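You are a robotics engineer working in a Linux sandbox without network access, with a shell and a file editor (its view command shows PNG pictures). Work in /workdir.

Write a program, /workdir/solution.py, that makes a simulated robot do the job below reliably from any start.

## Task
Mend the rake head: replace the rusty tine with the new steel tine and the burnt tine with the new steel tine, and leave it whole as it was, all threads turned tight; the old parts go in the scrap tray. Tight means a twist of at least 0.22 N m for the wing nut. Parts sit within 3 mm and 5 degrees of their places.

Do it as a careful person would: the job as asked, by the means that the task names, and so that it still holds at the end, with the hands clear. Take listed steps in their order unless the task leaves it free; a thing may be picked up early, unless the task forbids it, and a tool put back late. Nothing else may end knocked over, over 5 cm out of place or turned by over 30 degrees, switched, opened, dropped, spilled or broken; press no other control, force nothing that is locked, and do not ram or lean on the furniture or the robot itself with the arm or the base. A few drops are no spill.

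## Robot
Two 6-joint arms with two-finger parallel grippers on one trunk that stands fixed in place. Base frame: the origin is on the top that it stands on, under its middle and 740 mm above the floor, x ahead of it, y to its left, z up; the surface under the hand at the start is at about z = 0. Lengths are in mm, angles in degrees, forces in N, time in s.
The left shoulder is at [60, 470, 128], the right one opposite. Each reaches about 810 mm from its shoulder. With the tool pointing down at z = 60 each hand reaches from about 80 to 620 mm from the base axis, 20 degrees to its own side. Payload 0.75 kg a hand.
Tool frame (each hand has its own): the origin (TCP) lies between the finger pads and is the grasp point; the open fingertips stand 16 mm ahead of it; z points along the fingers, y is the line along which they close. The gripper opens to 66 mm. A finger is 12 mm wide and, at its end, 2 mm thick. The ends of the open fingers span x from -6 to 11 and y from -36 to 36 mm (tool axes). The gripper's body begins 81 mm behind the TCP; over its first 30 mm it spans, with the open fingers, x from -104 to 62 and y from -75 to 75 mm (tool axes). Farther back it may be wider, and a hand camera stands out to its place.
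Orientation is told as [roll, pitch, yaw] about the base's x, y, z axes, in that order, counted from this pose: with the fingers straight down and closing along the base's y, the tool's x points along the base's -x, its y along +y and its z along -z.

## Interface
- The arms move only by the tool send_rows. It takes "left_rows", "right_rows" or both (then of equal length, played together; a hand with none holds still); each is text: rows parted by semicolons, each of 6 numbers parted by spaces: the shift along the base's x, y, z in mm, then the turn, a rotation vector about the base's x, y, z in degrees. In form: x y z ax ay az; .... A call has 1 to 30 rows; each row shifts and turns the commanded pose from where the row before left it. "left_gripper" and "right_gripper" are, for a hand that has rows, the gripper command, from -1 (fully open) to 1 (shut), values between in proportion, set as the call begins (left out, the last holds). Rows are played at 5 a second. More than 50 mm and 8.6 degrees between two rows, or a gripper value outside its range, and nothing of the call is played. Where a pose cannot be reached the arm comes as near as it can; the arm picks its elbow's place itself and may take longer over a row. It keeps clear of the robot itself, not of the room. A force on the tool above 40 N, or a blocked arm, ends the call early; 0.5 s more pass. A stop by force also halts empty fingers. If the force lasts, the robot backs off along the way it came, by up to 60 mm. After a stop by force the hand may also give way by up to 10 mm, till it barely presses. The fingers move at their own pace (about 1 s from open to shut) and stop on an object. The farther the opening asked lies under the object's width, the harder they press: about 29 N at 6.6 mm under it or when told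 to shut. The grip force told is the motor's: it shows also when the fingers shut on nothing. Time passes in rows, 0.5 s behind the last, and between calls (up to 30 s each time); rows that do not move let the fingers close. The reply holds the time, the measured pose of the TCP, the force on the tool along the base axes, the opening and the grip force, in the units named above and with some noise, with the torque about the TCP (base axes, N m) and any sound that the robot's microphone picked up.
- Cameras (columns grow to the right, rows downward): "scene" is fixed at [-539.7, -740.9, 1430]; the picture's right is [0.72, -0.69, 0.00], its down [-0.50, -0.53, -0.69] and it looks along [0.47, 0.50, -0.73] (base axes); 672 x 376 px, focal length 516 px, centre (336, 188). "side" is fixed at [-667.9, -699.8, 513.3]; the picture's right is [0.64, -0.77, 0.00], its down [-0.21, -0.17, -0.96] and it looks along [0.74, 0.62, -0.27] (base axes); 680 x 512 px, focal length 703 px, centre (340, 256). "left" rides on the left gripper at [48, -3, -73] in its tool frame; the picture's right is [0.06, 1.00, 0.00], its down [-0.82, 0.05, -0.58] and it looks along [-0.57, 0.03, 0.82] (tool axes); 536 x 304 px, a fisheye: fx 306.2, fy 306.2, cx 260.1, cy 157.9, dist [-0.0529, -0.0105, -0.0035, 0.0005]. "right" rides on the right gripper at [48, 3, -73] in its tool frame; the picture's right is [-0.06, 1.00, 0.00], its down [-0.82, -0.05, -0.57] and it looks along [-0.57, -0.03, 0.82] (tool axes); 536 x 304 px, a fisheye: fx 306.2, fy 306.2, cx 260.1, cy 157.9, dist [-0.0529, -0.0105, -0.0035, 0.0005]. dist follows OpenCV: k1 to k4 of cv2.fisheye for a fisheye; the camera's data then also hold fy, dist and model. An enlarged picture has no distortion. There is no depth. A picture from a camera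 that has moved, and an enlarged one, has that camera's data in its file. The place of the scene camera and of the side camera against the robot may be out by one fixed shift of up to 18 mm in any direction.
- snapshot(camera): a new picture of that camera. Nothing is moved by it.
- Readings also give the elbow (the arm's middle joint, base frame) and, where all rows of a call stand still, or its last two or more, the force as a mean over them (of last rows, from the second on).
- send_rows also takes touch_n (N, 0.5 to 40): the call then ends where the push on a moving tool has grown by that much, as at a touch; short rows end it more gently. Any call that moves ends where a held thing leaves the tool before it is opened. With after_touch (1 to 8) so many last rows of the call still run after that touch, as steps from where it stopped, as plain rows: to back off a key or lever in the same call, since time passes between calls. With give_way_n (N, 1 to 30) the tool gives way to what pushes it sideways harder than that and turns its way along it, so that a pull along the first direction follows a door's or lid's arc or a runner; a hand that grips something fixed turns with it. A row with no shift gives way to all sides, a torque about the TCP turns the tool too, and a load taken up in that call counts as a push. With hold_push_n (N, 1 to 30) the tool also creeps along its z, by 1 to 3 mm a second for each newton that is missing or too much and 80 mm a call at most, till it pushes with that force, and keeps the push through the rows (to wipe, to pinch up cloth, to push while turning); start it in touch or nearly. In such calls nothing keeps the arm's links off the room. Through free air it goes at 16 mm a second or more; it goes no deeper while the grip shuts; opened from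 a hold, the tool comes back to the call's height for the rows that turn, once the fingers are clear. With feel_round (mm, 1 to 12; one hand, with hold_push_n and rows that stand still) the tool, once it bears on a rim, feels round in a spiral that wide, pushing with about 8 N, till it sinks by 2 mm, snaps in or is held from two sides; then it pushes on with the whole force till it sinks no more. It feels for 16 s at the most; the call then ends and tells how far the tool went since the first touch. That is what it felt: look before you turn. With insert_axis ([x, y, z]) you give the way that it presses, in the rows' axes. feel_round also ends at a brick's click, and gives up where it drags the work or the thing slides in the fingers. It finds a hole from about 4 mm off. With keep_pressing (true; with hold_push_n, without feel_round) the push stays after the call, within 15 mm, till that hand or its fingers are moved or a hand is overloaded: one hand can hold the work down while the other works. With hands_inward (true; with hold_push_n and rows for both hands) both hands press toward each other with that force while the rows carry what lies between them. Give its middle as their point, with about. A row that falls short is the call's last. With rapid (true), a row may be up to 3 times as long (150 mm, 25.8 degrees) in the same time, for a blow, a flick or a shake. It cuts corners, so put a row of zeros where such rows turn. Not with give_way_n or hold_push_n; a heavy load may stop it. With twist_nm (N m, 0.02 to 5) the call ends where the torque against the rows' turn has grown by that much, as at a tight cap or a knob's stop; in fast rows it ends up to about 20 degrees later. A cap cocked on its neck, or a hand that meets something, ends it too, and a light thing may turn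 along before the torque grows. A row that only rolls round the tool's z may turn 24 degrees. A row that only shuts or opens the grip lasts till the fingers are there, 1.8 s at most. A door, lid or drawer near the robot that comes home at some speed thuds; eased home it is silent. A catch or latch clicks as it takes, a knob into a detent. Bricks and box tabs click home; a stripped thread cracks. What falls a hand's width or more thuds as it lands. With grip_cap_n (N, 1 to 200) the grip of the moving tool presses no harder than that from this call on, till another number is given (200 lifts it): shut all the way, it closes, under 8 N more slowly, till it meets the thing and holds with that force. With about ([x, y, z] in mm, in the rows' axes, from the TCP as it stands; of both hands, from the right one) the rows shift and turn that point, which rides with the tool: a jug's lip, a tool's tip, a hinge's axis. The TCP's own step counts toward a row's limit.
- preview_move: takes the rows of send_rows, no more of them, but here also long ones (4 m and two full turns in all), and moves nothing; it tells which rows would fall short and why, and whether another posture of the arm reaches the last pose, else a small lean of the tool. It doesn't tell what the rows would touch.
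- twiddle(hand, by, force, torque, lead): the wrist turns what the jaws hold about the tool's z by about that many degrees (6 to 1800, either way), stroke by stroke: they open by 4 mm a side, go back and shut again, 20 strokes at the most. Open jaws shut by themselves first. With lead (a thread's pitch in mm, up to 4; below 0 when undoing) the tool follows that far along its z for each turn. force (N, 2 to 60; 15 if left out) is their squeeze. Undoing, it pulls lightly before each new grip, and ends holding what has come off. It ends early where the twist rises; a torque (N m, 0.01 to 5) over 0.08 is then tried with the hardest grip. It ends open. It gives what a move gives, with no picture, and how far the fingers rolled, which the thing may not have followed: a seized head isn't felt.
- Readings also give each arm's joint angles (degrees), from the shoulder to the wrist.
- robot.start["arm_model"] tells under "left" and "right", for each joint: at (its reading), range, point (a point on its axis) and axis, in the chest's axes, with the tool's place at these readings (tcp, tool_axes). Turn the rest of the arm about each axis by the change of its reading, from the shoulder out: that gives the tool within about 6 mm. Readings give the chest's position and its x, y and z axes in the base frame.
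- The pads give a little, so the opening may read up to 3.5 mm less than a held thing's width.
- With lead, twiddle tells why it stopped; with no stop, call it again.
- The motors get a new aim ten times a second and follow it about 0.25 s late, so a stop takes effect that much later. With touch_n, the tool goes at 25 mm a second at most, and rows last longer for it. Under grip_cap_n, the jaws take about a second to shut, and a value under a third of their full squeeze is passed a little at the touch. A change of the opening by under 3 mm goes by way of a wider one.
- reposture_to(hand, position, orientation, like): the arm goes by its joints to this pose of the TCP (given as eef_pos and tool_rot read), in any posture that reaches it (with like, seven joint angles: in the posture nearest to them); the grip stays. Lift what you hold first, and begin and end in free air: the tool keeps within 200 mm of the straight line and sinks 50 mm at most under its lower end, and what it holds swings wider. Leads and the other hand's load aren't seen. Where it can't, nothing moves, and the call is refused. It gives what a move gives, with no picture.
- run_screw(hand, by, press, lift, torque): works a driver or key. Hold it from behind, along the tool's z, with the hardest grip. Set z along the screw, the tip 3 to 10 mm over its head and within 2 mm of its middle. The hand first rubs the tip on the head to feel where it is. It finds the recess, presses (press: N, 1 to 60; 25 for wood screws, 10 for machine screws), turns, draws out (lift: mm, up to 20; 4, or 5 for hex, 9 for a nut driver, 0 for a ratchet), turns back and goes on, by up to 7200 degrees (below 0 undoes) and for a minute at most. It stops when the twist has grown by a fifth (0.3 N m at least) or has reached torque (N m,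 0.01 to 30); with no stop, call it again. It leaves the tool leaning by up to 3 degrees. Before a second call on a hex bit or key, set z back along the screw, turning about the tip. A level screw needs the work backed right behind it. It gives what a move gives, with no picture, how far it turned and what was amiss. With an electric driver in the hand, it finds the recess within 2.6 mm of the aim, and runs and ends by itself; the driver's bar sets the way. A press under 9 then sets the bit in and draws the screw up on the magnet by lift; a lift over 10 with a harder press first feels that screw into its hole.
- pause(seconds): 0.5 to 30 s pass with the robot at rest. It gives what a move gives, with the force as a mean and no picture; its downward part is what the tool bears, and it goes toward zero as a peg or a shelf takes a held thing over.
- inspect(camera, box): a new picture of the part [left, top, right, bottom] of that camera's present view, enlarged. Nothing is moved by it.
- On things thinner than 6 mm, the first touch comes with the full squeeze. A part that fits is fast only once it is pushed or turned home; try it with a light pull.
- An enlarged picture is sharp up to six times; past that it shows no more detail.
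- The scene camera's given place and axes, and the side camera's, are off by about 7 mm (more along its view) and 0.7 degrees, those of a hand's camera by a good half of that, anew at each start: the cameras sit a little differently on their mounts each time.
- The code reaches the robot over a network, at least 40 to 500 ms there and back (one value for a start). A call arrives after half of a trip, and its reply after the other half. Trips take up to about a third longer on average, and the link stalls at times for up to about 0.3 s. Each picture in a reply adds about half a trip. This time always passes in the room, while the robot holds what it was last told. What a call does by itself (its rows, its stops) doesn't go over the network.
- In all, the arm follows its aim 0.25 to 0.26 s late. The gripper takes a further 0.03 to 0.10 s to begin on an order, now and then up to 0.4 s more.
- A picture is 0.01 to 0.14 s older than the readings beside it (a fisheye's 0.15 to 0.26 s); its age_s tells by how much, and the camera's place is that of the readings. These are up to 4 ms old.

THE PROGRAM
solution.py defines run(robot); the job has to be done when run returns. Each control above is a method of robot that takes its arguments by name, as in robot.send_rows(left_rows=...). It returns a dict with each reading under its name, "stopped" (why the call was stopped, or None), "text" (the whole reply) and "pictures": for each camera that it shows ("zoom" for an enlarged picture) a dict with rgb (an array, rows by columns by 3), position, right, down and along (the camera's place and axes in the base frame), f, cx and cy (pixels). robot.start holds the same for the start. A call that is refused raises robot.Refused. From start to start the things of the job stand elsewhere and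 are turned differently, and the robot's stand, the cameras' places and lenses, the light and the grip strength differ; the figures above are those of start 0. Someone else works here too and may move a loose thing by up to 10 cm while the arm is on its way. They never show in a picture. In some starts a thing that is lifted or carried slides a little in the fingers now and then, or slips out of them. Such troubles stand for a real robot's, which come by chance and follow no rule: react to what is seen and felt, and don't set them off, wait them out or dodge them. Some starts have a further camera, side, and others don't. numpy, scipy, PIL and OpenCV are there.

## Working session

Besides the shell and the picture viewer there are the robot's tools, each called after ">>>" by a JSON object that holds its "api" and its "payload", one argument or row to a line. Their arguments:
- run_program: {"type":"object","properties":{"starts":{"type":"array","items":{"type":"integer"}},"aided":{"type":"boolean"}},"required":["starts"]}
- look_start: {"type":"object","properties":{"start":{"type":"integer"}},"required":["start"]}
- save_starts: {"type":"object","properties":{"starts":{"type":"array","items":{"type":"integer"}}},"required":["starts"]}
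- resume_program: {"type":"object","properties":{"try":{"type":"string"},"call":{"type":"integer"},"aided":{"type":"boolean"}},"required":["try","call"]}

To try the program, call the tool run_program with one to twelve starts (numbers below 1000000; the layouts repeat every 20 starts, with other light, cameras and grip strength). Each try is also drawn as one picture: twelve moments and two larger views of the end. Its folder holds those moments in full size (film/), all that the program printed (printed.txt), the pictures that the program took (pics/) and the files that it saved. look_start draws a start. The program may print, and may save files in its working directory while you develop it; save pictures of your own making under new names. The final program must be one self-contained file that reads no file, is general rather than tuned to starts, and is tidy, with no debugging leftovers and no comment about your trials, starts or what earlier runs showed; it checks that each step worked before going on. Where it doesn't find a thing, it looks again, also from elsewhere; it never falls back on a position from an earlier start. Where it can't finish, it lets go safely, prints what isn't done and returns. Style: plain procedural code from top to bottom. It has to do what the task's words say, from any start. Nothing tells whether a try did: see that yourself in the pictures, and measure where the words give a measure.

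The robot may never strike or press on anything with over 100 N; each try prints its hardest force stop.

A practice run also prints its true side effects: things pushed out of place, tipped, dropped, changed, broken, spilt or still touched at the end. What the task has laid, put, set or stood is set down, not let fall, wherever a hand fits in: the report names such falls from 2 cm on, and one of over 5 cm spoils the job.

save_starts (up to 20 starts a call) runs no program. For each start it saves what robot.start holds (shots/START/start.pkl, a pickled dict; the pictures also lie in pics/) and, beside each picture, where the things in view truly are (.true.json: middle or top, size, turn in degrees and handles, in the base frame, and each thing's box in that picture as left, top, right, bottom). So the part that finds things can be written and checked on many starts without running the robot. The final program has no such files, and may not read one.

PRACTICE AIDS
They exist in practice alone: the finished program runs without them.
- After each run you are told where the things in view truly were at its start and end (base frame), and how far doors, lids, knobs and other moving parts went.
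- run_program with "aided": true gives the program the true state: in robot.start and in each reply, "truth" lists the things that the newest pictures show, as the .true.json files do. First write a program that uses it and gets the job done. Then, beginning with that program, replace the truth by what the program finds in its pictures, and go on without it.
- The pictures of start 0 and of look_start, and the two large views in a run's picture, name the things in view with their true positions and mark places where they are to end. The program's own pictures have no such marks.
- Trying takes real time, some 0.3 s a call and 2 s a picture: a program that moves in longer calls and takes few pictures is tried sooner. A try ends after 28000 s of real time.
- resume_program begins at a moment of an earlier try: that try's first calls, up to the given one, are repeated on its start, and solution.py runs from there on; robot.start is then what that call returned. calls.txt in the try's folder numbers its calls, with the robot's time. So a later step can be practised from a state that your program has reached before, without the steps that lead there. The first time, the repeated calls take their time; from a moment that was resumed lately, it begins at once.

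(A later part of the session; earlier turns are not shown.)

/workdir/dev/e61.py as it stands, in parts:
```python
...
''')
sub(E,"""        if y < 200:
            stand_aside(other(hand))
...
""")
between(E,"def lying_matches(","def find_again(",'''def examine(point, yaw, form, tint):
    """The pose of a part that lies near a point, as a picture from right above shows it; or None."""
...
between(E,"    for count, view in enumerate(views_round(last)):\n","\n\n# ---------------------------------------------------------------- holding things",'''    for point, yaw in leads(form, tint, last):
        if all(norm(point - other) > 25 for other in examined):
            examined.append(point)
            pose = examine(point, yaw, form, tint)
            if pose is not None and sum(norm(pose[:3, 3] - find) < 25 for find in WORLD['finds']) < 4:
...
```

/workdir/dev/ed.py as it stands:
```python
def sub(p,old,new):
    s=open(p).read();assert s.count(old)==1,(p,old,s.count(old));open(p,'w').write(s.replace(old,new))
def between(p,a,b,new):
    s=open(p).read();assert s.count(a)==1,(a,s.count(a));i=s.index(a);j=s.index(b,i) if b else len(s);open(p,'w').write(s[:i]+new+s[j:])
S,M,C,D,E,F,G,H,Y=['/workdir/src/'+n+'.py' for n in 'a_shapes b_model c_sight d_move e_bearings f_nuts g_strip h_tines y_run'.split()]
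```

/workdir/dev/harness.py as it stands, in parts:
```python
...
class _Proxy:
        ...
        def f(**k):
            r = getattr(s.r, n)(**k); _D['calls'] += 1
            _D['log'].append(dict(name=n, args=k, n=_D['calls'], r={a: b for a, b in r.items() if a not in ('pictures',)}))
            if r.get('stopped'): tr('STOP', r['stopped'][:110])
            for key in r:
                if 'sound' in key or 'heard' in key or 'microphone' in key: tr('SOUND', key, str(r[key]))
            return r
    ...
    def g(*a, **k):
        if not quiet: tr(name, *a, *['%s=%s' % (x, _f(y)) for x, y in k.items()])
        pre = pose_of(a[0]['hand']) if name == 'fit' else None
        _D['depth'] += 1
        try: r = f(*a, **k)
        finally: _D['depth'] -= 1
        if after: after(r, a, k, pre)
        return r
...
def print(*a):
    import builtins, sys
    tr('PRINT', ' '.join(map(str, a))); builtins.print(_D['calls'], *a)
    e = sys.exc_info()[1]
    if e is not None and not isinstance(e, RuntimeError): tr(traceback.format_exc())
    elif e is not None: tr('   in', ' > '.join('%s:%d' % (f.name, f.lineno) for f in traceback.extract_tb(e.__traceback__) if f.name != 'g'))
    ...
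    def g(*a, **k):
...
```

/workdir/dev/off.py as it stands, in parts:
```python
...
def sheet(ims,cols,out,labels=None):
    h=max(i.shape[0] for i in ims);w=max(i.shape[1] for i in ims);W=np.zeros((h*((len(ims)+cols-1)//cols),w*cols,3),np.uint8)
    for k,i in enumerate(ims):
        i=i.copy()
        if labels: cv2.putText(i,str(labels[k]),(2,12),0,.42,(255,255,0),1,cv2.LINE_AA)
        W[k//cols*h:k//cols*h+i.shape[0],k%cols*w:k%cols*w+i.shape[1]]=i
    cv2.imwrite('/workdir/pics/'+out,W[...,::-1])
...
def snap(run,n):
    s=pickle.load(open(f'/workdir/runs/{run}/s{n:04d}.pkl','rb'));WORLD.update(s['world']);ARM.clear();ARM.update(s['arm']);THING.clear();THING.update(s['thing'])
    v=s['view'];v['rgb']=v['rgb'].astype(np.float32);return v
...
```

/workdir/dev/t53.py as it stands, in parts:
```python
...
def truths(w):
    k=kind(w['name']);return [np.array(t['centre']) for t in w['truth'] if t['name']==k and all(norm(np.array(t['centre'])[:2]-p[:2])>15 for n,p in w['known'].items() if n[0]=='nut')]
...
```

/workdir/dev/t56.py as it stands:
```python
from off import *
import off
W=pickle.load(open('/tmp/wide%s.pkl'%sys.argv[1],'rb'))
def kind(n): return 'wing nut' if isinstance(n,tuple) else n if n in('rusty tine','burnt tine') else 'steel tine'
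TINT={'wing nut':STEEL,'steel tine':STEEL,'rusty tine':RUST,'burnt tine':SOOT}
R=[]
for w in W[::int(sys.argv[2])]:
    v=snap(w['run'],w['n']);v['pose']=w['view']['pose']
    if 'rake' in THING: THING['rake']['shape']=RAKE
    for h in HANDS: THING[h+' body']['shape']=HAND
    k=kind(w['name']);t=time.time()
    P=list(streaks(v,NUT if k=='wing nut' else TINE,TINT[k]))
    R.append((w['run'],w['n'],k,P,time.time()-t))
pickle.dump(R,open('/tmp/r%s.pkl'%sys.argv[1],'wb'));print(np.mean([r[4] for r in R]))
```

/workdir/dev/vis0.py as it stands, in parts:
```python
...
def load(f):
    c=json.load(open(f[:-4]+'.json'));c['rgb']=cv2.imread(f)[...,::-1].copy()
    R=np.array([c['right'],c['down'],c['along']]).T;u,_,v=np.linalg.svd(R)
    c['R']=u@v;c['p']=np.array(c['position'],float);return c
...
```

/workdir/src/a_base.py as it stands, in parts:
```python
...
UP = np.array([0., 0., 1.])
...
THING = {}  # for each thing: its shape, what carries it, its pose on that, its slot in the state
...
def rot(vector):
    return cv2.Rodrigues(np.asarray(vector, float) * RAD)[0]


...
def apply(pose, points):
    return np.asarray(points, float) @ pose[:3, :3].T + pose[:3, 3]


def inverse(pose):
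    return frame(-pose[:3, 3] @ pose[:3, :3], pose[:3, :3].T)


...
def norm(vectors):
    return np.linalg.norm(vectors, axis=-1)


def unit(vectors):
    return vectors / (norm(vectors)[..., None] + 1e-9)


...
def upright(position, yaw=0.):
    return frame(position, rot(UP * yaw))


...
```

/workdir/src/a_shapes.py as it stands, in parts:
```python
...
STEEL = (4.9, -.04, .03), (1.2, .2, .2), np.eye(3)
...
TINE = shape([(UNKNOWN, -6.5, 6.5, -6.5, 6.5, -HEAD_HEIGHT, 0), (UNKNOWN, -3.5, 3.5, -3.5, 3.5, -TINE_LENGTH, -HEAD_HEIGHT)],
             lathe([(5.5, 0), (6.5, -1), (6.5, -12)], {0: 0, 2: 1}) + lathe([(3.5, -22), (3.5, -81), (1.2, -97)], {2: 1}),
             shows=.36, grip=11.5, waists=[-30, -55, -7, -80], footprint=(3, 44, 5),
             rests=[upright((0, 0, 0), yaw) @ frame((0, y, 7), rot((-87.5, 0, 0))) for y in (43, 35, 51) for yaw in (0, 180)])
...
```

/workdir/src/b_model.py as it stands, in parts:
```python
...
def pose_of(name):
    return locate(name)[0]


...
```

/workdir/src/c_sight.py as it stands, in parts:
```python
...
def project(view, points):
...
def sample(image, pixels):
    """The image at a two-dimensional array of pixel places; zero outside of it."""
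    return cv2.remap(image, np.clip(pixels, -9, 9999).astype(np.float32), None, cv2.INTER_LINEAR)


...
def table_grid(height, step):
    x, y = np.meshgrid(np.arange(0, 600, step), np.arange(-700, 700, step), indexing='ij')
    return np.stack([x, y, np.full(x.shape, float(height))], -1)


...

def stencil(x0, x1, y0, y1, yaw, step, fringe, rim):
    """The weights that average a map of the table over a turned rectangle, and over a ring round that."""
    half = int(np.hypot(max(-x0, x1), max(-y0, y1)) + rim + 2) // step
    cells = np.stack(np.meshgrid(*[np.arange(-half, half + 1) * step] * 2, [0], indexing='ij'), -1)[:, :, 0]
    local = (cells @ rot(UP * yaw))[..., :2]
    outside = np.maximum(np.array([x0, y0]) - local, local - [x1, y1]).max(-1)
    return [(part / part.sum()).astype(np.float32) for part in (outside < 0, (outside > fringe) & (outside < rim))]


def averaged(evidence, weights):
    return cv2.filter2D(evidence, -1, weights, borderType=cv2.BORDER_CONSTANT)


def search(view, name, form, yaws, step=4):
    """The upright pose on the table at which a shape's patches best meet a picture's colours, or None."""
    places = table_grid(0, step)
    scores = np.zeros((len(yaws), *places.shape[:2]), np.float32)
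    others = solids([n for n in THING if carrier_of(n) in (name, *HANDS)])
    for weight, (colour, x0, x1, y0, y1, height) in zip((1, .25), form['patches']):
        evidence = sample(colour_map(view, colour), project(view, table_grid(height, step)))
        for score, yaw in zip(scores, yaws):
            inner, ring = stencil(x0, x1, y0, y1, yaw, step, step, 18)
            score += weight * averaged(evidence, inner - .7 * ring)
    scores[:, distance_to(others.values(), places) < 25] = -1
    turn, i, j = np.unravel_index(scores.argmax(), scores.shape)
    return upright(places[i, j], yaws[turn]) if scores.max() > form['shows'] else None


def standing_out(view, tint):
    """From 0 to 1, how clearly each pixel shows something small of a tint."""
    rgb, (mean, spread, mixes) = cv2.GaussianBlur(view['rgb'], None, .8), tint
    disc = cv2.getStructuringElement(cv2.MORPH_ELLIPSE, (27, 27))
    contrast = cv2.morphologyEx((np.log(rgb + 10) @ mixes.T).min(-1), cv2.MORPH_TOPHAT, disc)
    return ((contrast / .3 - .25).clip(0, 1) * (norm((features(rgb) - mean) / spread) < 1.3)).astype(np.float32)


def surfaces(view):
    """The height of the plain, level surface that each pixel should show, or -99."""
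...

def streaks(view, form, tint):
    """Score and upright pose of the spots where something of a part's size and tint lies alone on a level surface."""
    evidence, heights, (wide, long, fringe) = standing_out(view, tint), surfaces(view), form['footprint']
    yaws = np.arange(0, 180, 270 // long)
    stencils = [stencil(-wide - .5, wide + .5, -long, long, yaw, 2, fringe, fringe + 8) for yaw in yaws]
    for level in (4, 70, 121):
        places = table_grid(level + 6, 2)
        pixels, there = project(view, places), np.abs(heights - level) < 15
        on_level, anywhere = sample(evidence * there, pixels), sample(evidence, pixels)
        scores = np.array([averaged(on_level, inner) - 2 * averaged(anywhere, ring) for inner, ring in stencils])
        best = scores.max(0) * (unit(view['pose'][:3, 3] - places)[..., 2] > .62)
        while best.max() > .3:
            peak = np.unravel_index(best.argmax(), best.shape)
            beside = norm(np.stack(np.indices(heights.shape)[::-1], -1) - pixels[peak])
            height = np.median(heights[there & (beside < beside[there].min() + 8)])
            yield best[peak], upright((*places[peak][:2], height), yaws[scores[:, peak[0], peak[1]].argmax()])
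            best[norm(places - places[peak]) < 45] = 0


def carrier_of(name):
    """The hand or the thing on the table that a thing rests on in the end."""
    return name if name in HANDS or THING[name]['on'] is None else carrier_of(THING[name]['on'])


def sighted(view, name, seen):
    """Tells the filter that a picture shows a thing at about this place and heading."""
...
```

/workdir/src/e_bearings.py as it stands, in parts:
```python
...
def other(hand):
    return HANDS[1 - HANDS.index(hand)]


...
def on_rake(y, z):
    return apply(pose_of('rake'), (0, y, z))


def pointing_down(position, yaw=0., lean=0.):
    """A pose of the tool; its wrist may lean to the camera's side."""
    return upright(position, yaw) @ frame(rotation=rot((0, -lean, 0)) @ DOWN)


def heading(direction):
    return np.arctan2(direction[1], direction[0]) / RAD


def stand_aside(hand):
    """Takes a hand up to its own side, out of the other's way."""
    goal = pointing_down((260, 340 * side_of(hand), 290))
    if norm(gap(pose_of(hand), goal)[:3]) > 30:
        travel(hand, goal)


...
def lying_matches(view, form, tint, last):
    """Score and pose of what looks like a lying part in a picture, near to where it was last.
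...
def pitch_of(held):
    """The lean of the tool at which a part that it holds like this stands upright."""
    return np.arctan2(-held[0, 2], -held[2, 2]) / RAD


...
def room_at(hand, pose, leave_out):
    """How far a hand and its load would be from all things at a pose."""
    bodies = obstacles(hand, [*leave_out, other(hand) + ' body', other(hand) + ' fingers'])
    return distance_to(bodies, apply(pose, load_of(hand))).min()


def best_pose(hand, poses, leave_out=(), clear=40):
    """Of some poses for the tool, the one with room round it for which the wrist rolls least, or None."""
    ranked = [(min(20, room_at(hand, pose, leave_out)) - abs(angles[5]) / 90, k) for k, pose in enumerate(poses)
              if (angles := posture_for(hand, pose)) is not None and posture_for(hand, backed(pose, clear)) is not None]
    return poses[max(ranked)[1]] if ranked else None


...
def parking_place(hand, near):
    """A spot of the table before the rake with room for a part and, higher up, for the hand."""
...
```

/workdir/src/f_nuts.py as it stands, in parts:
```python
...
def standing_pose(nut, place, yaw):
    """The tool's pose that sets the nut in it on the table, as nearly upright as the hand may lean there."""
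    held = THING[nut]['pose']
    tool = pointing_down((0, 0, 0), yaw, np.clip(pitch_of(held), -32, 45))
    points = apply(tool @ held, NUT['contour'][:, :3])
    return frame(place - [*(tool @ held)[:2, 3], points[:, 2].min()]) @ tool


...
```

```bash
cd /workdir/dev; python3 - <<'EOF'
s=open('e61.py').read()
a=s.index('sub(E,"""        if y < 200:');b=s.index('between(E,"def lying_matches(')
s=s[:a]+'''sub(E,"""    for x, y, yaw in ((235, 230, 0), (235, 120, 0), (260, 400, 0), (280, 300, -90), (280, 250, 90), (330, 250, 180)):
        if y < 200:
            stand_aside(other(hand))
""","""    for x, y, yaw in ((235, 230, 0), (235, 120, 0), (260, 400, 0), (280, 300, -90), (280, 250, 90), (330, 250, 180)):
        stand_aside(other(hand))
""")
'''+s[b:]
s=s.replace("""        if all(norm(point - other) > 25 for other in examined):
            examined.append(point)
""","""        if all(norm(point - before) > 25 or abs(yaw - way) > 45 for before, way in examined):
            examined.append((point, yaw))
""")
s+='''
sub(F,"""    \\"\\"\\"Stands the nut in the hand on the table.\\"\\"\\"
    stand_aside(other(hand))
    place = parking_place(hand, on_rake(nut[1], 0))
    tool = best_pose(hand, [standing_pose(nut, place, yaw) for yaw in range(0, 360, 30)])
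""","""    \\"\\"\\"Stands the nut in the hand on the table, or else lays it so that it can be taken from its top next.\\"\\"\\"
    stand_aside(other(hand))
    place, held = parking_place(hand, on_rake(nut[1], 0)), THING[nut]['pose']
    tools = [standing_pose(nut, place, yaw) for yaw in range(0, 360, 30)]
    if abs(pitch_of(held)) > 60:
        regrasps = [pointing_down(place + UP * 20, heading(-(tool @ held)[:, 2]), 45) for tool in tools]
        tools = [tool for tool, regrasp in zip(tools, regrasps)
                 if best_pose(hand, [regrasp], clear=110) is not None and room_at(hand, regrasp, ()) > 10] or tools
    tool = best_pose(hand, tools)
""")
sub(Y,"range(8)","range(10)")
'''
open('e61.py','w').write(s)
EOF
python3 e61.py; cat t49.py; cat t5.py; cat harness.py
```

```text
import t5,off,sys
from off import *
g=off.__dict__
g['tr']=lambda *a:None
exec(open('x_fish.py').read(),g)
import builtins;g['print']=builtins.print
spots=iter([(-54,60,0,0),(-30,100,12,1),(-10,120,12,0),(70,120,0,0),(30,-100,12,1)]*9)
def fa(name,tint,seats):
    x,y,z,k=next(spots);print('put',name,x,y,z,k)
    put(name,None,pose_of('rake')@upright((x,y,z),90*k)@THING[name]['shape']['rests'][0])
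g['find_again']=fa
_fo=fish_out
def fo(n):
    t=time.time();_fo(n);h,gr=WORLD['grasps'][-1];print('fished',h,gr[:3,3],yaw_of(gr),180-tilt_of(gr),time.time()-t)
g['fish_out']=fo
for st,x,y in ((0,310,100),(4,310,0)):
    f=t5.setup(st,x,y);off.run(f);print(f.n)
# kinematic dry run: perfect robot, perfect sight, to catch plain errors and planning failures
from off import *
import off,traceback
g=off.__dict__
class Fake:
    def __init__(s,st): s.start=pickle.load(open(f'/workdir/shots/{st}/start.pkl','rb'));s.r=dict(s.start);s.n=0;s.rows=0;s.tw=0
    class Refused(Exception): pass
    def reposture_to(s,**k): return dict(s.r,stopped=None,text='')
    def send_rows(s,**k):
      r=dict(s.r,stopped=None,text='');s.n+=1
      for h in HANDS:
        if h+'_rows' not in k: continue
        T=ARM[h]['command'].copy();q=ARM[h]['angles'];c=q
        for row in k[h+'_rows'].split(';'):
            v=np.array(row.split(),float);s.rows+=1
            assert norm(v[:3])<=50 and (norm(v[3:])<=8.6 or (norm(v[3:])<=24 and norm(np.cross(unit(v[3:]),T[:3,2]))<.01)),v
            T=frame(T[:3,3]+v[:3],rot(v[3:])@T[:3,:3]);c=angles_for(h,T,c);assert c is not None and (c>ARM[h]['limits'][:,0]).all() and (c<ARM[h]['limits'][:,1]).all(),c
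            aim=c-levers(h,c)*[0,1.3,.6,.3,.5,0];band=np.array([.25,.8,.5,.1,.3,.2]);q=np.clip(q,aim-band,aim+band)
        T=kinematics(h,q)[0]
        r[h+'_eef_pos']=T[:3,3];r[h+'_tool_rot']=Rotation.from_matrix(T[:3,:3]@DOWN).as_euler('xyz',degrees=True);r[h+'_joint angles']=np.insert(q,2,0)
        if h+'_gripper' in k:
            w=33*(1-k[h+'_gripper']);o=s.r[h+'_gripper_width'];r[h+'_gripper_width']=w if w>1 else {54:37.5,46:28.5,28:12}.get(round(o),o);r[h+'_grasp_force']=0 if w>1 else 29
        if 'twist_nm' in k:
            s.tw+=1
            if s.tw%4==0: r['stopped']='the torque grew'
        r[h+'_wrist_torque']=[0,0,.1 if 'twist_nm' in k else .5]
      s.r=r;return r
def setup(st,x0,y0,yaw=0):
    f=Fake(st);set_up(f)
    note('stand',STAND,None,upright((x0,y0,0),yaw));note('rake',RAKE,'stand',frame());note('strip',STRIP,'rake',frame((0,0,120)))
    for y in STUDS: note(('nut',y),NUT,'rake',frame((0,y,134)))
    note('tray',TRAY,None,pose_of('stand')@frame((0,-365,0)));note('block',BLOCK,None,pose_of('stand')@frame((0,346,0)));return f
def fake_view(h,*a,**k): return dict(hand=h,good=True,share={'block':1},pose=pose_of(h+' camera'))
g.update(take=fake_view,look=fake_view,pinpoint=lambda v,f,start,*a,**k:(.6,start),anchor=lambda *a,**k:True,find_tray=lambda *a,**k:True,fit=lambda *a,**k:True,share_in=lambda *a:1.,survey=lambda:[travel(h,pointing_down((190,220*side_of(h),315))) for h in HANDS],set_up=lambda r:None)
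def hc():
    for h in HANDS: look_down_on(h,on_rake(100*side_of(h),0),250)
    return {y:np.array({-20:[150,80,40],-100:[30,30,30]}.get(y,[120,120,120]),float) for y in TINE_HOLES}
g['head_colours']=hc
_sht=see_held_tine
def sht(h,name,floor=-1):
    return fake_view(h)
g['see_held_tine']=sht
def pr(*a):
    print(*a); e=sys.exc_info()[1]
    if e is not None:
        import builtins; builtins.print(''.join(traceback.format_exc().splitlines(True)[-14:])); raise SystemExit
import builtins
print=builtins.print
g['print']=pr
PL=[];_pn=park_nut
def pn(h,n): _pn(h,n);PL.append(pose_of(n)[:2,3].round().tolist())
g['park_nut']=pn
_rd=run_down
def rd(h,n):
    r=_rd(h,n);note(n,NUT,'rake',frame((0,n[1],NUT_SEAT)));return r
g['run_down']=rd
if __name__=='__main__':
  for st,x0,y0 in [(0,310,100),(4,310,0),(5,260,100),(6,260,50),(7,310,150),(11,260,0),(14,260,150)][int(sys.argv[1]):int(sys.argv[2])]:
    f=setup(st,x0,y0);t=time.time()
    print(x0,y0);PL.clear()
    try: off.run(f);print('ok',f.n,f.rows,round(time.time()-t),PL)
    except SystemExit: pass


# ======================= development harness =======================
import os, pickle, time, traceback, functools
np.set_printoptions(suppress=True, linewidth=220, precision=2)
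_T = open('trace.txt', 'w', buffering=1); _D = dict(depth=0, calls=0, log=[], step=0, skip=0, t0=time.time(), pic=0)
def _f(v):
    if isinstance(v, np.ndarray) and v.shape == (4, 4): return '<%.1f %.1f %.1f y%.1f t%.1f>' % (*v[:3, 3], yaw_of(v), min(tilt_of(v), 180 - tilt_of(v)))
    if isinstance(v, dict): return 'view%s' % v.get('n', '') if 'rgb' in v else ' '.join(k[0] + _f(x) for k, x in v.items())
    if isinstance(v, float): return '%.2f' % v
    if isinstance(v, (list, tuple)): return '[%s]' % ','.join(map(_f, v)) if len(v) < 8 else '[%d]' % len(v)
    return str(v)[:90]
def tr(*a): _T.write('%4d ' % _D['calls'] + ' ' * _D['depth'] + ' '.join(x if isinstance(x, str) else _f(x) for x in a) + '\n')
class _Proxy:
    def __init__(s, r): s.r = r; s.start = r.start; s.Refused = r.Refused
    def __getattr__(s, n):
        def f(**k):
            r = getattr(s.r, n)(**k); _D['calls'] += 1
            _D['log'].append(dict(name=n, args=k, n=_D['calls'], r={a: b for a, b in r.items() if a not in ('pictures',)}))
            if r.get('stopped'): tr('STOP', r['stopped'][:110])
            for key in r:
                if 'sound' in key or 'heard' in key or 'microphone' in key: tr('SOUND', key, str(r[key]))
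            return r
        return f
def _overlay(v, form=None, T=None, col=(255, 0, 255)):
    im = v.get('im')
    if im is None: im = v['im'] = cv2.resize(v['rgb'].clip(0, 255).astype(np.uint8), None, fx=v['sc'], fy=v['sc'], interpolation=cv2.INTER_CUBIC)
    def dot(p, col): q = np.round((p + .5) * v['sc'] - .5).astype(int).clip(-9, 9999); cv2.rectangle(im, tuple(q.tolist()), tuple(q.tolist()), col, -1)
    if form is None:
        for n, (local, normal, seen, found, reach) in v.get('matches', {}).items():
            px = project(v, apply(pose_of(n), local))
            for p, f, e in zip(px, found, np.abs(((seen - px) * normal).sum(1))): dot(p, (0, 255, 0) if f and e < 1.5 else (255, 255, 0) if f else (255, 0, 0))
    else:
        c = form['contour']; P = apply(T, c[:, :3]); f = (c[:, 6:9] @ T[:3, :3].T * unit(v['pose'][:3, 3] - P)).sum(1)
        for p in project(v, P[(f > c[:, 9]) & (f < c[:, 10])]): dot(p, col)
    cv2.imwrite('v%04d.jpg' % v['n'], im[..., ::-1], [1, 88])
_SH = ('STAND', 'RAKE', 'STRIP', 'STRIP_END', 'NUT', 'TINE', 'BLOCK', 'TRAY', 'HAND', 'TRUNK', 'STUD', 'STRIP_HOLE', 'BEAM_HOLE')
for _n in _SH: globals()[_n]['label'] = _n
def _state(): return dict(world={k: v for k, v in WORLD.items() if k != 'robot'}, arm=ARM, thing=THING)
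def _wrap(name, after=None, quiet=False):
    f = globals().get(name)
    if f is None: return
    def g(*a, **k):
        if not quiet: tr(name, *a, *['%s=%s' % (x, _f(y)) for x, y in k.items()])
        pre = pose_of(a[0]['hand']) if name == 'fit' else None
        _D['depth'] += 1
        try: r = f(*a, **k)
        finally: _D['depth'] -= 1
        if after: after(r, a, k, pre)
        return r
    g.__name__ = name; globals()[name] = g
def _a_take(r, a, k, pre):
    r['n'] = _D['calls']; r['sc'] = 2 if r['dist'] is not None else 1
    pickle.dump(dict(_state(), view=dict(r, rgb=r['rgb'].astype(np.uint8))), open('s%04d.pkl' % r['n'], 'wb'))
def _a_fit(r, a, k, pre):
    v = a[0]; tr('fit', v, r, gap(pre, pose_of(v['hand'])), ' '.join('%s %.2f' % (n, s) for n, s in v['share'].items())); _overlay(v)
def _a_pin(r, a, k, pre): _D.setdefault('pins', []).append((float(r[0]), r[1], a[2]))
def _a_spot(r, a, k, pre):
    pins = _D.pop('pins', []); best = max(pins, key=lambda p: p[0])
    tr('spot', a[0], a[1]['label'], 'FOUND' if r is not None else 'NONE', '%.2f of %d' % (best[0], len(pins)), best[1], 'shift', (inverse(best[2]) @ best[1])[:3, 3], rotvec((inverse(best[2]) @ best[1])[:3, :3]))
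    _overlay(a[0], a[1], best[1], (255, 0, 255) if r is not None else (0, 0, 255))
def _a_see(r, a, k, pre):
    p = THING[a[1]]['pose']
    if r and THING[a[1]]['on'] in HANDS: tr('  held', p[:3, 3], rotvec(p[:3, :3] @ DOWN), 'pitch %.1f' % pitch_of(p))
def print(*a):
    import builtins, sys
    tr('PRINT', ' '.join(map(str, a))); builtins.print(_D['calls'], *a)
    e = sys.exc_info()[1]
    if e is not None and not isinstance(e, RuntimeError): tr(traceback.format_exc())
    elif e is not None: tr('   in', ' > '.join('%s:%d' % (f.name, f.lineno) for f in traceback.extract_tb(e.__traceback__) if f.name != 'g'))
def _hs(h): return 'F%s Tz%.2f w%.1f' % (np.array(reading_of(h, 'force')), reading_of(h, 'wrist_torque')[2], reading_of(h, 'gripper_width'))
def _a_go(r, a, k, pre):
    goals = {a[0]: a[1]} if isinstance(a[0], str) else [x for x in a if isinstance(x, dict)][-1]
    for h, goal in goals.items(): tr(' = off', gap(goal, pose_of(h)), _hs(h))
def _a_follow(r, a, k, pre):
    _D['log'][-1]['follow'] = {h: dict(err=p[-1] - true_angles(h), lag=lag_of(h), fric=friction(h, ARM[h]['angles']), free=k.get('free'), n=len(p)) for h, p in a[0].items()}
_wrap('take', _a_take, True); _wrap('fit', _a_fit, True); _wrap('pinpoint', _a_pin, True); _wrap('spot', _a_spot, True); _wrap('see', _a_see, True); _wrap('share_in', lambda r, a, k, pre: tr('share_in', a[0], a[1], float(r)), True); _wrap('follow', _a_follow, True)
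for _n in ('move', 'settle', 'travel'): _wrap(_n, _a_go)
_wrap('roll', lambda r, a, k, pre: tr('roll', _f(a[1]), pose_of(a[0]), _hs(a[0])), True)
_wrap('grip', lambda r, a, k, pre: [tr('grip', _f(a[0]), pose_of(h), _hs(h)) for h in a[1:]], True)
_wrap('head_colours', lambda r, a, k, pre: tr('colours', ' '.join('%d:%.0f/%.2f' % (y, c.mean(), chroma(c) @ (1, -1)) for y, c in r.items())), True)
_wrap('feel_down', lambda r, a, k, pre: tr('  felt', str(r)))
for _n in 'realign fish_out lower_and_release straighten_tine thread_strip rise_clear regain_footing find_again unscrew lift_nut park_nut pick_up_nut slip_nut_over run_down tighten pick_up_strip lay_strip_down draw_tine pick_up_tine lay_tine_down insert_tine see_tray'.split(): _wrap(_n)
_wrap('tighten', lambda r, a, k, pre: tr('  tight', str(r)), True)
_wrap('stroke', lambda r, a, k, pre: tr('  nut height %.2f' % nut_height(a[1])), True)
_wrap('search', lambda r, a, k, pre: tr('search', a[1], r if r is not None else 'None'), True)
def _top(name):
    f = globals().get(name)
    if f is None: return
    def g(*a, **k):
        if _D['depth']: return f(*a, **k)
        _D['step'] += 1
        if _D['step'] <= _D['skip']: return _D['results'][_D['step']]
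        tr('==== step', _D['step'], a[0].__name__, *a[1:], 'clock %.0f' % WORLD['reading']['clock'], 'real %.0f' % (time.time() - _D['t0'])); _D['depth'] += 1
        try: r = f(*a, **k)
        finally: _D['depth'] -= 1
        _D.setdefault('results', {})[_D['step']] = r
        pickle.dump(dict(_state(), step=_D['step'], calls=_D['calls'], results=_D['results']), open('ck%02d_%d.pkl' % (_D['step'], _D['calls']), 'wb'))
        return r
    globals()[name] = g
for _n in TOP: _top(_n)
_run, _set_up = run, set_up
def set_up(robot):
    if RESUME is None: return _set_up(robot)
    c = pickle.load(open(RESUME, 'rb')); WORLD.update(c['world'], robot=robot); ARM.update(c['arm']); THING.update(c['thing'])
    _D.update(skip=c['step'], calls=c['calls'], results=c['results'])
    for n, t in THING.items():
        if 'label' in t['shape']: t['shape'] = globals()[t['shape']['label']]
def run(robot):
    try:
        _run(_Proxy(robot))
        if 'extra' in globals(): extra()
    except Exception:
        tr(traceback.format_exc()); print(traceback.format_exc().splitlines()[-1])
    finally:
        tr('END real %.0f' % (time.time() - _D['t0'])); pickle.dump(_D['log'], open('log.pkl', 'wb'))
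```

```bash
cd /workdir/dev; cat > t57.py <<'EOF'
from t53 import *
R=pickle.load(open('/tmp/r0.pkl','rb'))+pickle.load(open('/tmp/r1.pkl','rb'));I={(w['run'],w['n']):w for w in W};ims=[];lab=[]
TT={k:[] for k in TINT};FF={k:[] for k in TINT}
for run,n,k,P,_ in R:
    w=I[run,n];T=[np.array(t['centre']) for t in w['truth']]
    for t in truths(w):
        p=project(w['view'],t).astype(int)
        if (p>5).all() and (p<w['view']['size']-5).all() and w['clear'][p[1],p[0]] and -5<w['heights'][p[1],p[0]]<20:
            TT[k].append((max([0]+[s for s,g in P if norm((g[:3,3]-t)[:2])<30]),run,n,unit(w['view']['pose'][:3,3]-t)[2]))
    FF[k]+=[(s,run,n,g[:3,3]) for s,g in P if all(norm((g[:3,3]-t)[:2])>45 for t in T)]
for k in TINT:
    print(k,len([r for r in R if r[2]==k]),'true',' '.join('%.2f(%s:%d,%.1f)'%(r[0],r[1][-3:],r[2],r[3]) for r in sorted(TT[k])))
    F=sorted(FF[k],key=lambda r:-r[0]);print('   false',len(F),' '.join('%.2f'%r[0] for r in F[:40]))
    for r in F[:24 if k in('wing nut','steel tine') else 12]:
        w=I[r[1:3]];ims.append(cv2.resize(cv2.getRectSubPix(w['rgb'],(100,100),tuple(project(w['view'],r[3]+UP*6).tolist())),None,fx=1.25,fy=1.25));lab.append('%.2f %s %d z%d'%(r[0],r[1][-3:],r[2],r[3][2]))
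sheet(ims,12,'a.png',lab)
EOF
while pgrep -f t56.py >/dev/null; do sleep 5; done; cat /tmp/o0.txt /tmp/o1.txt; python3 t57.py
```

```text
3.9176856083948106
3.8351620259832164
wing nut 66 true 0.00(146:634,0.8) 0.00(146:640,0.8) 0.00(146:662,0.6) 0.00(146:676,0.7) 0.00(174:155,0.5) 0.00(174:245,0.5) 0.34(146:653,0.9) 0.42(146:667,0.7) 0.55(174:235,0.7) 0.55(164:142,0.9) 0.60(174:128,1.0) 0.62(147:266,1.0) 0.65(164:123,1.0) 0.65(174:147,0.7) 0.66(145:86,1.0) 0.68(147:93,1.0) 0.70(145:279,0.9) 0.71(164:218,0.9) 0.71(164:198,0.9) 0.73(164:214,1.0) 0.76(174:213,0.9) 0.79(174:124,1.0) 0.82(174:218,1.0) 0.83(174:96,0.9) 0.84(174:92,1.0) 0.85(164:95,0.9) 0.85(174:188,0.9) 0.86(140:245,0.9) 0.90(164:278,1.0) 0.96(164:318,0.9) 0.96(164:314,1.0)
   false 306 0.95 0.94 0.94 0.91 0.90 0.89 0.88 0.86 0.86 0.85 0.84 0.83 0.83 0.82 0.81 0.81 0.81 0.80 0.80 0.80 0.80 0.80 0.79 0.79 0.79 0.79 0.79 0.79 0.79 0.79 0.79 0.79 0.79 0.78 0.78 0.78 0.78 0.78 0.77 0.77
steel tine 96 true 0.00(145:896,0.9) 0.00(160:314,0.6) 0.48(160:240,1.0) 0.48(146:328,1.0) 0.56(160:36,0.9) 0.58(145:805,0.6) 0.64(160:209,0.7) 0.65(160:60,0.9) 0.66(165:82,0.7) 0.68(140:422,0.9) 0.69(145:671,1.0) 0.72(160:245,0.9) 0.74(145:760,0.9) 0.77(160:170,0.9) 0.81(165:33,1.0) 0.82(160:131,0.7) 0.85(145:876,0.8) 0.85(140:661,1.0) 0.89(160:284,0.8) 0.89(165:36,0.9) 0.91(140:661,0.9)
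   false 175 0.89 0.88 0.87 0.86 0.84 0.84 0.83 0.83 0.79 0.78 0.76 0.76 0.69 0.68 0.66 0.63 0.63 0.61 0.61 0.60 0.60 0.59 0.58 0.58 0.57 0.57 0.55 0.55 0.55 0.55 0.55 0.54 0.54 0.54 0.53 0.53 0.53 0.52 0.52 0.51
rusty tine 46 true 0.00(145:374,0.8) 0.00(145:398,0.7) 0.00(145:416,0.8) 0.00(145:458,0.8) 0.47(145:426,0.8) 0.49(145:396,0.7) 0.52(145:384,0.8) 0.54(145:468,0.8) 0.59(145:480,0.7) 0.61(145:438,0.7) 0.62(145:440,0.7) 0.68(145:466,0.7) 0.69(145:424,0.7) 0.70(145:482,0.7) 0.73(145:414,0.9) 0.73(145:451,0.8) 0.73(145:367,0.8) 0.74(145:409,0.8) 0.82(145:456,0.9) 0.85(145:372,0.9)
   false 79 0.84 0.81 0.81 0.81 0.80 0.79 0.78 0.78 0.77 0.76 0.74 0.73 0.71 0.68 0.57 0.55 0.54 0.54 0.53 0.53 0.52 0.52 0.51 0.50 0.49 0.48 0.48 0.47 0.47 0.45 0.45 0.45 0.44 0.42 0.42 0.41 0.41 0.41 0.41 0.40
burnt tine 36 true 0.61(146:412,1.0) 0.63(146:416,1.0) 0.65(104:329,0.9)
   false 179 0.93 0.89 0.89 0.88 0.87 0.87 0.86 0.85 0.85 0.84 0.82 0.80 0.80 0.80 0.78 0.78 0.78 0.77 0.76 0.76 0.75 0.74 0.73 0.72 0.71 0.71 0.71 0.71 0.70 0.69 0.68 0.68 0.67 0.64 0.64 0.64 0.63 0.63 0.63 0.63
```

View /workdir/pics/a.png

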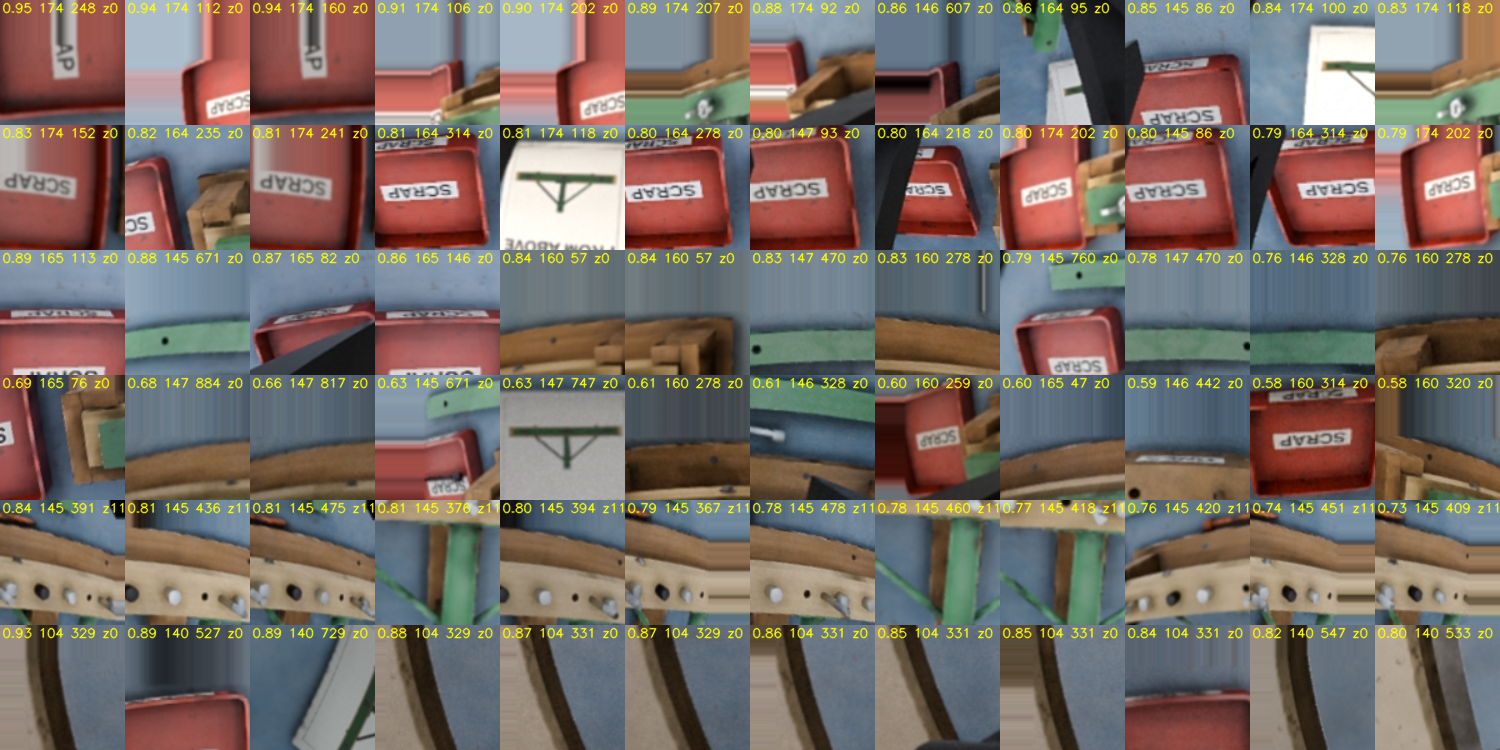

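```bash
cd /workdir/dev; cat > e62.py <<'EOF'
from ed import *
between(C,"def stencil(","def averaged(",'''def stencil(x0, x1, y0, y1, yaw, step, fringe, rim):
    """The weights that average a map of the table over a turned rectangle, over a ring round that, and over its two ends."""
    half = int(np.hypot(max(-x0, x1), max(-y0, y1)) + rim + 2) // step
    cells = np.stack(np.meshgrid(*[np.arange(-half, half + 1) * step] * 2, [0], indexing='ij'), -1)[:, :, 0]
    local = (cells @ rot(UP * yaw))[..., :2]
    outside = np.maximum(np.array([x0, y0]) - local, local - [x1, y1])
    ring = (outside.max(-1) > fringe) & (outside.max(-1) < rim)
    return [(part / part.sum()).astype(np.float32) for part in (outside.max(-1) < 0, ring, ring & (outside[..., 0] < 0))]


''')
sub(C,"inner, ring = stencil(x0, x1, y0, y1, yaw, step, step, 18)","inner, ring, _ = stencil(x0, x1, y0, y1, yaw, step, step, 18)")
sub(C,"""    contrast = cv2.morphologyEx((np.log(rgb + 10) @ mixes.T).min(-1), cv2.MORPH_TOPHAT, disc)
""","""    level = np.pad((np.log(rgb + 10) @ mixes.T).min(-1), 27, 'edge')
    contrast = cv2.morphologyEx(level, cv2.MORPH_TOPHAT, disc)[27:-27, 27:-27]
""")
between(C,"def streaks(","def carrier_of(",'''def streaks(view, form, tint):
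    """Score and upright pose of each spot where something of a part's size and tint lies alone on a level surface.

    Slanting views don't count, nor does what is beyond the stand; the tray's label would pass for steel.
    """
    evidence, heights, (wide, long, fringe) = standing_out(view, tint), surfaces(view), form['footprint']
    yaws = np.arange(0, 180, 270 // long)
    stencils = [stencil(-wide - .5, wide + .5, -long, long, yaw, 2, fringe, fringe + 8) for yaw in yaws]
    for level in (4, 70, 121):
        places = table_grid(level + 6, 2)
        pixels, there = project(view, places), np.abs(heights - level) < 15
        on_level, anywhere = sample(evidence * there, pixels), sample(evidence, pixels)
        scores = np.array([averaged(on_level, inner) - averaged(anywhere, 1.5 * ring + .6 * ends) for inner, ring, ends in stencils])
        best = scores.max(0) * (unit(view['pose'][:3, 3] - places)[..., 2] > .62)
        best *= (places[..., 0] < pose_of('stand')[0, 3] + 150) & (np.abs(places[..., 1]) < 560)
        best *= tint is not STEEL or np.abs(apply(inverse(pose_of('tray')), places)[..., :2]).max(-1) > 95
        while best.max() > .3:
            peak = np.unravel_index(best.argmax(), best.shape)
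            away = norm(np.argwhere(there)[:, ::-1] - pixels[peak])
            height = np.median(heights[there][away < away.min() + 8])
            yield best[peak], upright((*places[peak][:2], height), yaws[scores[:, peak[0], peak[1]].argmax()])
            best[norm(places - places[peak]) < 45] = 0


''')
EOF
python3 e62.py; export OMP_NUM_THREADS=1; python3 - <<'EOF'
import cProfile,pstats,pickle,sys
from off import *
w=pickle.load(open('/tmp/wide0.pkl','rb'))[30]
v=snap(w['run'],w['n'])
cProfile.run('list(streaks(v,TINE,STEEL))','/tmp/p');pstats.Stats('/tmp/p').sort_stats('cumtime').print_stats(12)
EOF
```

```text
Thu Dec 24 05:46:33 2026    /tmp/p

         10767 function calls (9441 primitive calls) in 3.945 seconds

   Ordered by: cumulative time
   List reduced from 144 to 12 due to restriction <12>

   ncalls  tottime  percall  cumtime  percall filename:lineno(function)
        1    0.000    0.000    3.945    3.945 {built-in method builtins.exec}
        1    0.001    0.001    3.945    3.945 <string>:1(<module>)
        1    0.043    0.043    3.943    3.943 /workdir/src/c_sight.py:360(streaks)
      180    0.001    0.000    2.618    0.015 /workdir/src/c_sight.py:322(averaged)
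      180    2.617    0.015    2.617    0.015 {filter2D}
        1    0.001    0.001    0.984    0.984 /workdir/src/c_sight.py:350(surfaces)
        2    0.127    0.063    0.969    0.485 /workdir/src/c_sight.py:71(cast)
      286    0.782    0.003    0.782    0.003 {method 'reduce' of 'numpy.ufunc' objects}
      141    0.000    0.000    0.539    0.004 {method 'max' of 'numpy.ndarray' objects}
       43    0.000    0.000    0.213    0.005 {method 'min' of 'numpy.ndarray' objects}
```

```bash
cd /workdir/dev; cat > e63.py <<'EOF'
from ed import *
sub(C,"        places = table_grid(level + 6, 2)\n","        places = table_grid(level + 6, 2)[:int(pose_of('stand')[0, 3] + 150) // 2, 70:-70]\n")
sub(C,"        best *= (places[..., 0] < pose_of('stand')[0, 3] + 150) & (np.abs(places[..., 1]) < 560)\n","")
EOF
python3 e63.py; export OMP_NUM_THREADS=1; (python3 t56.py 0 1 > /tmp/o0.txt 2>&1 &) ; python3 t56.py 1 1; while pgrep -f t56.py >/dev/null; do sleep 2; done; cat /tmp/o0.txt;  python3 t57.py
```

```text
2.7818098752225033
2.8094998441758703
wing nut 66 true 0.00(146:634,0.8) 0.00(146:640,0.8) 0.00(146:662,0.6) 0.00(146:676,0.7) 0.00(174:155,0.5) 0.00(174:245,0.5) 0.34(146:653,0.9) 0.43(146:667,0.7) 0.55(164:142,0.9) 0.59(174:235,0.7) 0.62(147:266,1.0) 0.65(174:128,1.0) 0.65(164:123,1.0) 0.65(145:86,1.0) 0.67(174:147,0.7) 0.68(147:93,1.0) 0.70(145:279,0.9) 0.71(164:218,0.9) 0.71(164:198,0.9) 0.73(164:214,1.0) 0.75(174:218,1.0) 0.76(174:213,0.9) 0.79(174:124,1.0) 0.83(174:96,0.9) 0.84(174:92,1.0) 0.85(164:95,0.9) 0.86(174:188,0.9) 0.90(164:278,1.0) 0.91(140:245,0.9) 0.96(164:318,0.9) 0.96(164:314,1.0)
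   false 99 0.90 0.85 0.79 0.77 0.76 0.76 0.76 0.75 0.75 0.75 0.74 0.73 0.73 0.72 0.72 0.71 0.71 0.67 0.66 0.66 0.66 0.66 0.66 0.65 0.65 0.65 0.65 0.64 0.64 0.64 0.63 0.62 0.62 0.62 0.61 0.61 0.60 0.59 0.59 0.57
steel tine 96 true 0.00(160:314,0.6) 0.43(165:82,0.7) 0.44(146:328,1.0) 0.46(145:805,0.6) 0.48(160:240,1.0) 0.51(160:36,0.9) 0.53(160:209,0.7) 0.60(140:422,0.9) 0.66(160:60,0.9) 0.72(160:245,0.9) 0.74(145:671,1.0) 0.75(145:760,0.9) 0.76(145:896,0.9) 0.78(160:170,0.9) 0.80(165:33,1.0) 0.81(160:131,0.7) 0.84(140:661,0.9) 0.85(145:876,0.8) 0.85(140:661,1.0) 0.87(160:284,0.8) 0.89(165:36,0.9)
   false 39 0.87 0.85 0.68 0.61 0.56 0.56 0.50 0.50 0.49 0.49 0.48 0.48 0.46 0.43 0.43 0.43 0.42 0.41 0.39 0.39 0.38 0.37 0.37 0.37 0.37 0.34 0.34 0.34 0.33 0.32 0.32 0.32 0.31 0.31 0.31 0.31 0.31 0.31 0.30
rusty tine 46 true 0.00(145:374,0.8) 0.00(145:416,0.8) 0.00(145:458,0.8) 0.32(145:398,0.7) 0.47(145:426,0.8) 0.49(145:396,0.7) 0.52(145:384,0.8) 0.54(145:468,0.8) 0.59(145:480,0.7) 0.61(145:438,0.7) 0.63(145:440,0.7) 0.68(145:466,0.7) 0.69(145:424,0.7) 0.70(145:482,0.7) 0.73(145:451,0.8) 0.73(145:414,0.9) 0.73(145:367,0.8) 0.74(145:409,0.8) 0.82(145:456,0.9) 0.85(145:372,0.9)
   false 62 0.81 0.78 0.78 0.77 0.76 0.71 0.68 0.68 0.65 0.64 0.62 0.61 0.60 0.59 0.57 0.55 0.55 0.54 0.53 0.52 0.51 0.50 0.48 0.48 0.48 0.47 0.45 0.41 0.41 0.40 0.39 0.38 0.38 0.37 0.37 0.37 0.36 0.36 0.36 0.35
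burnt tine 36 true 0.51(146:412,1.0) 0.54(146:416,1.0) 0.65(104:329,0.9)
   false 66 0.72 0.70 0.66 0.64 0.58 0.57 0.57 0.57 0.57 0.56 0.56 0.54 0.54 0.54 0.54 0.52 0.52 0.51 0.50 0.50 0.49 0.49 0.48 0.48 0.48 0.46 0.46 0.45 0.45 0.44 0.43 0.43 0.43 0.43 0.42 0.42 0.42 0.42 0.41 0.41
```

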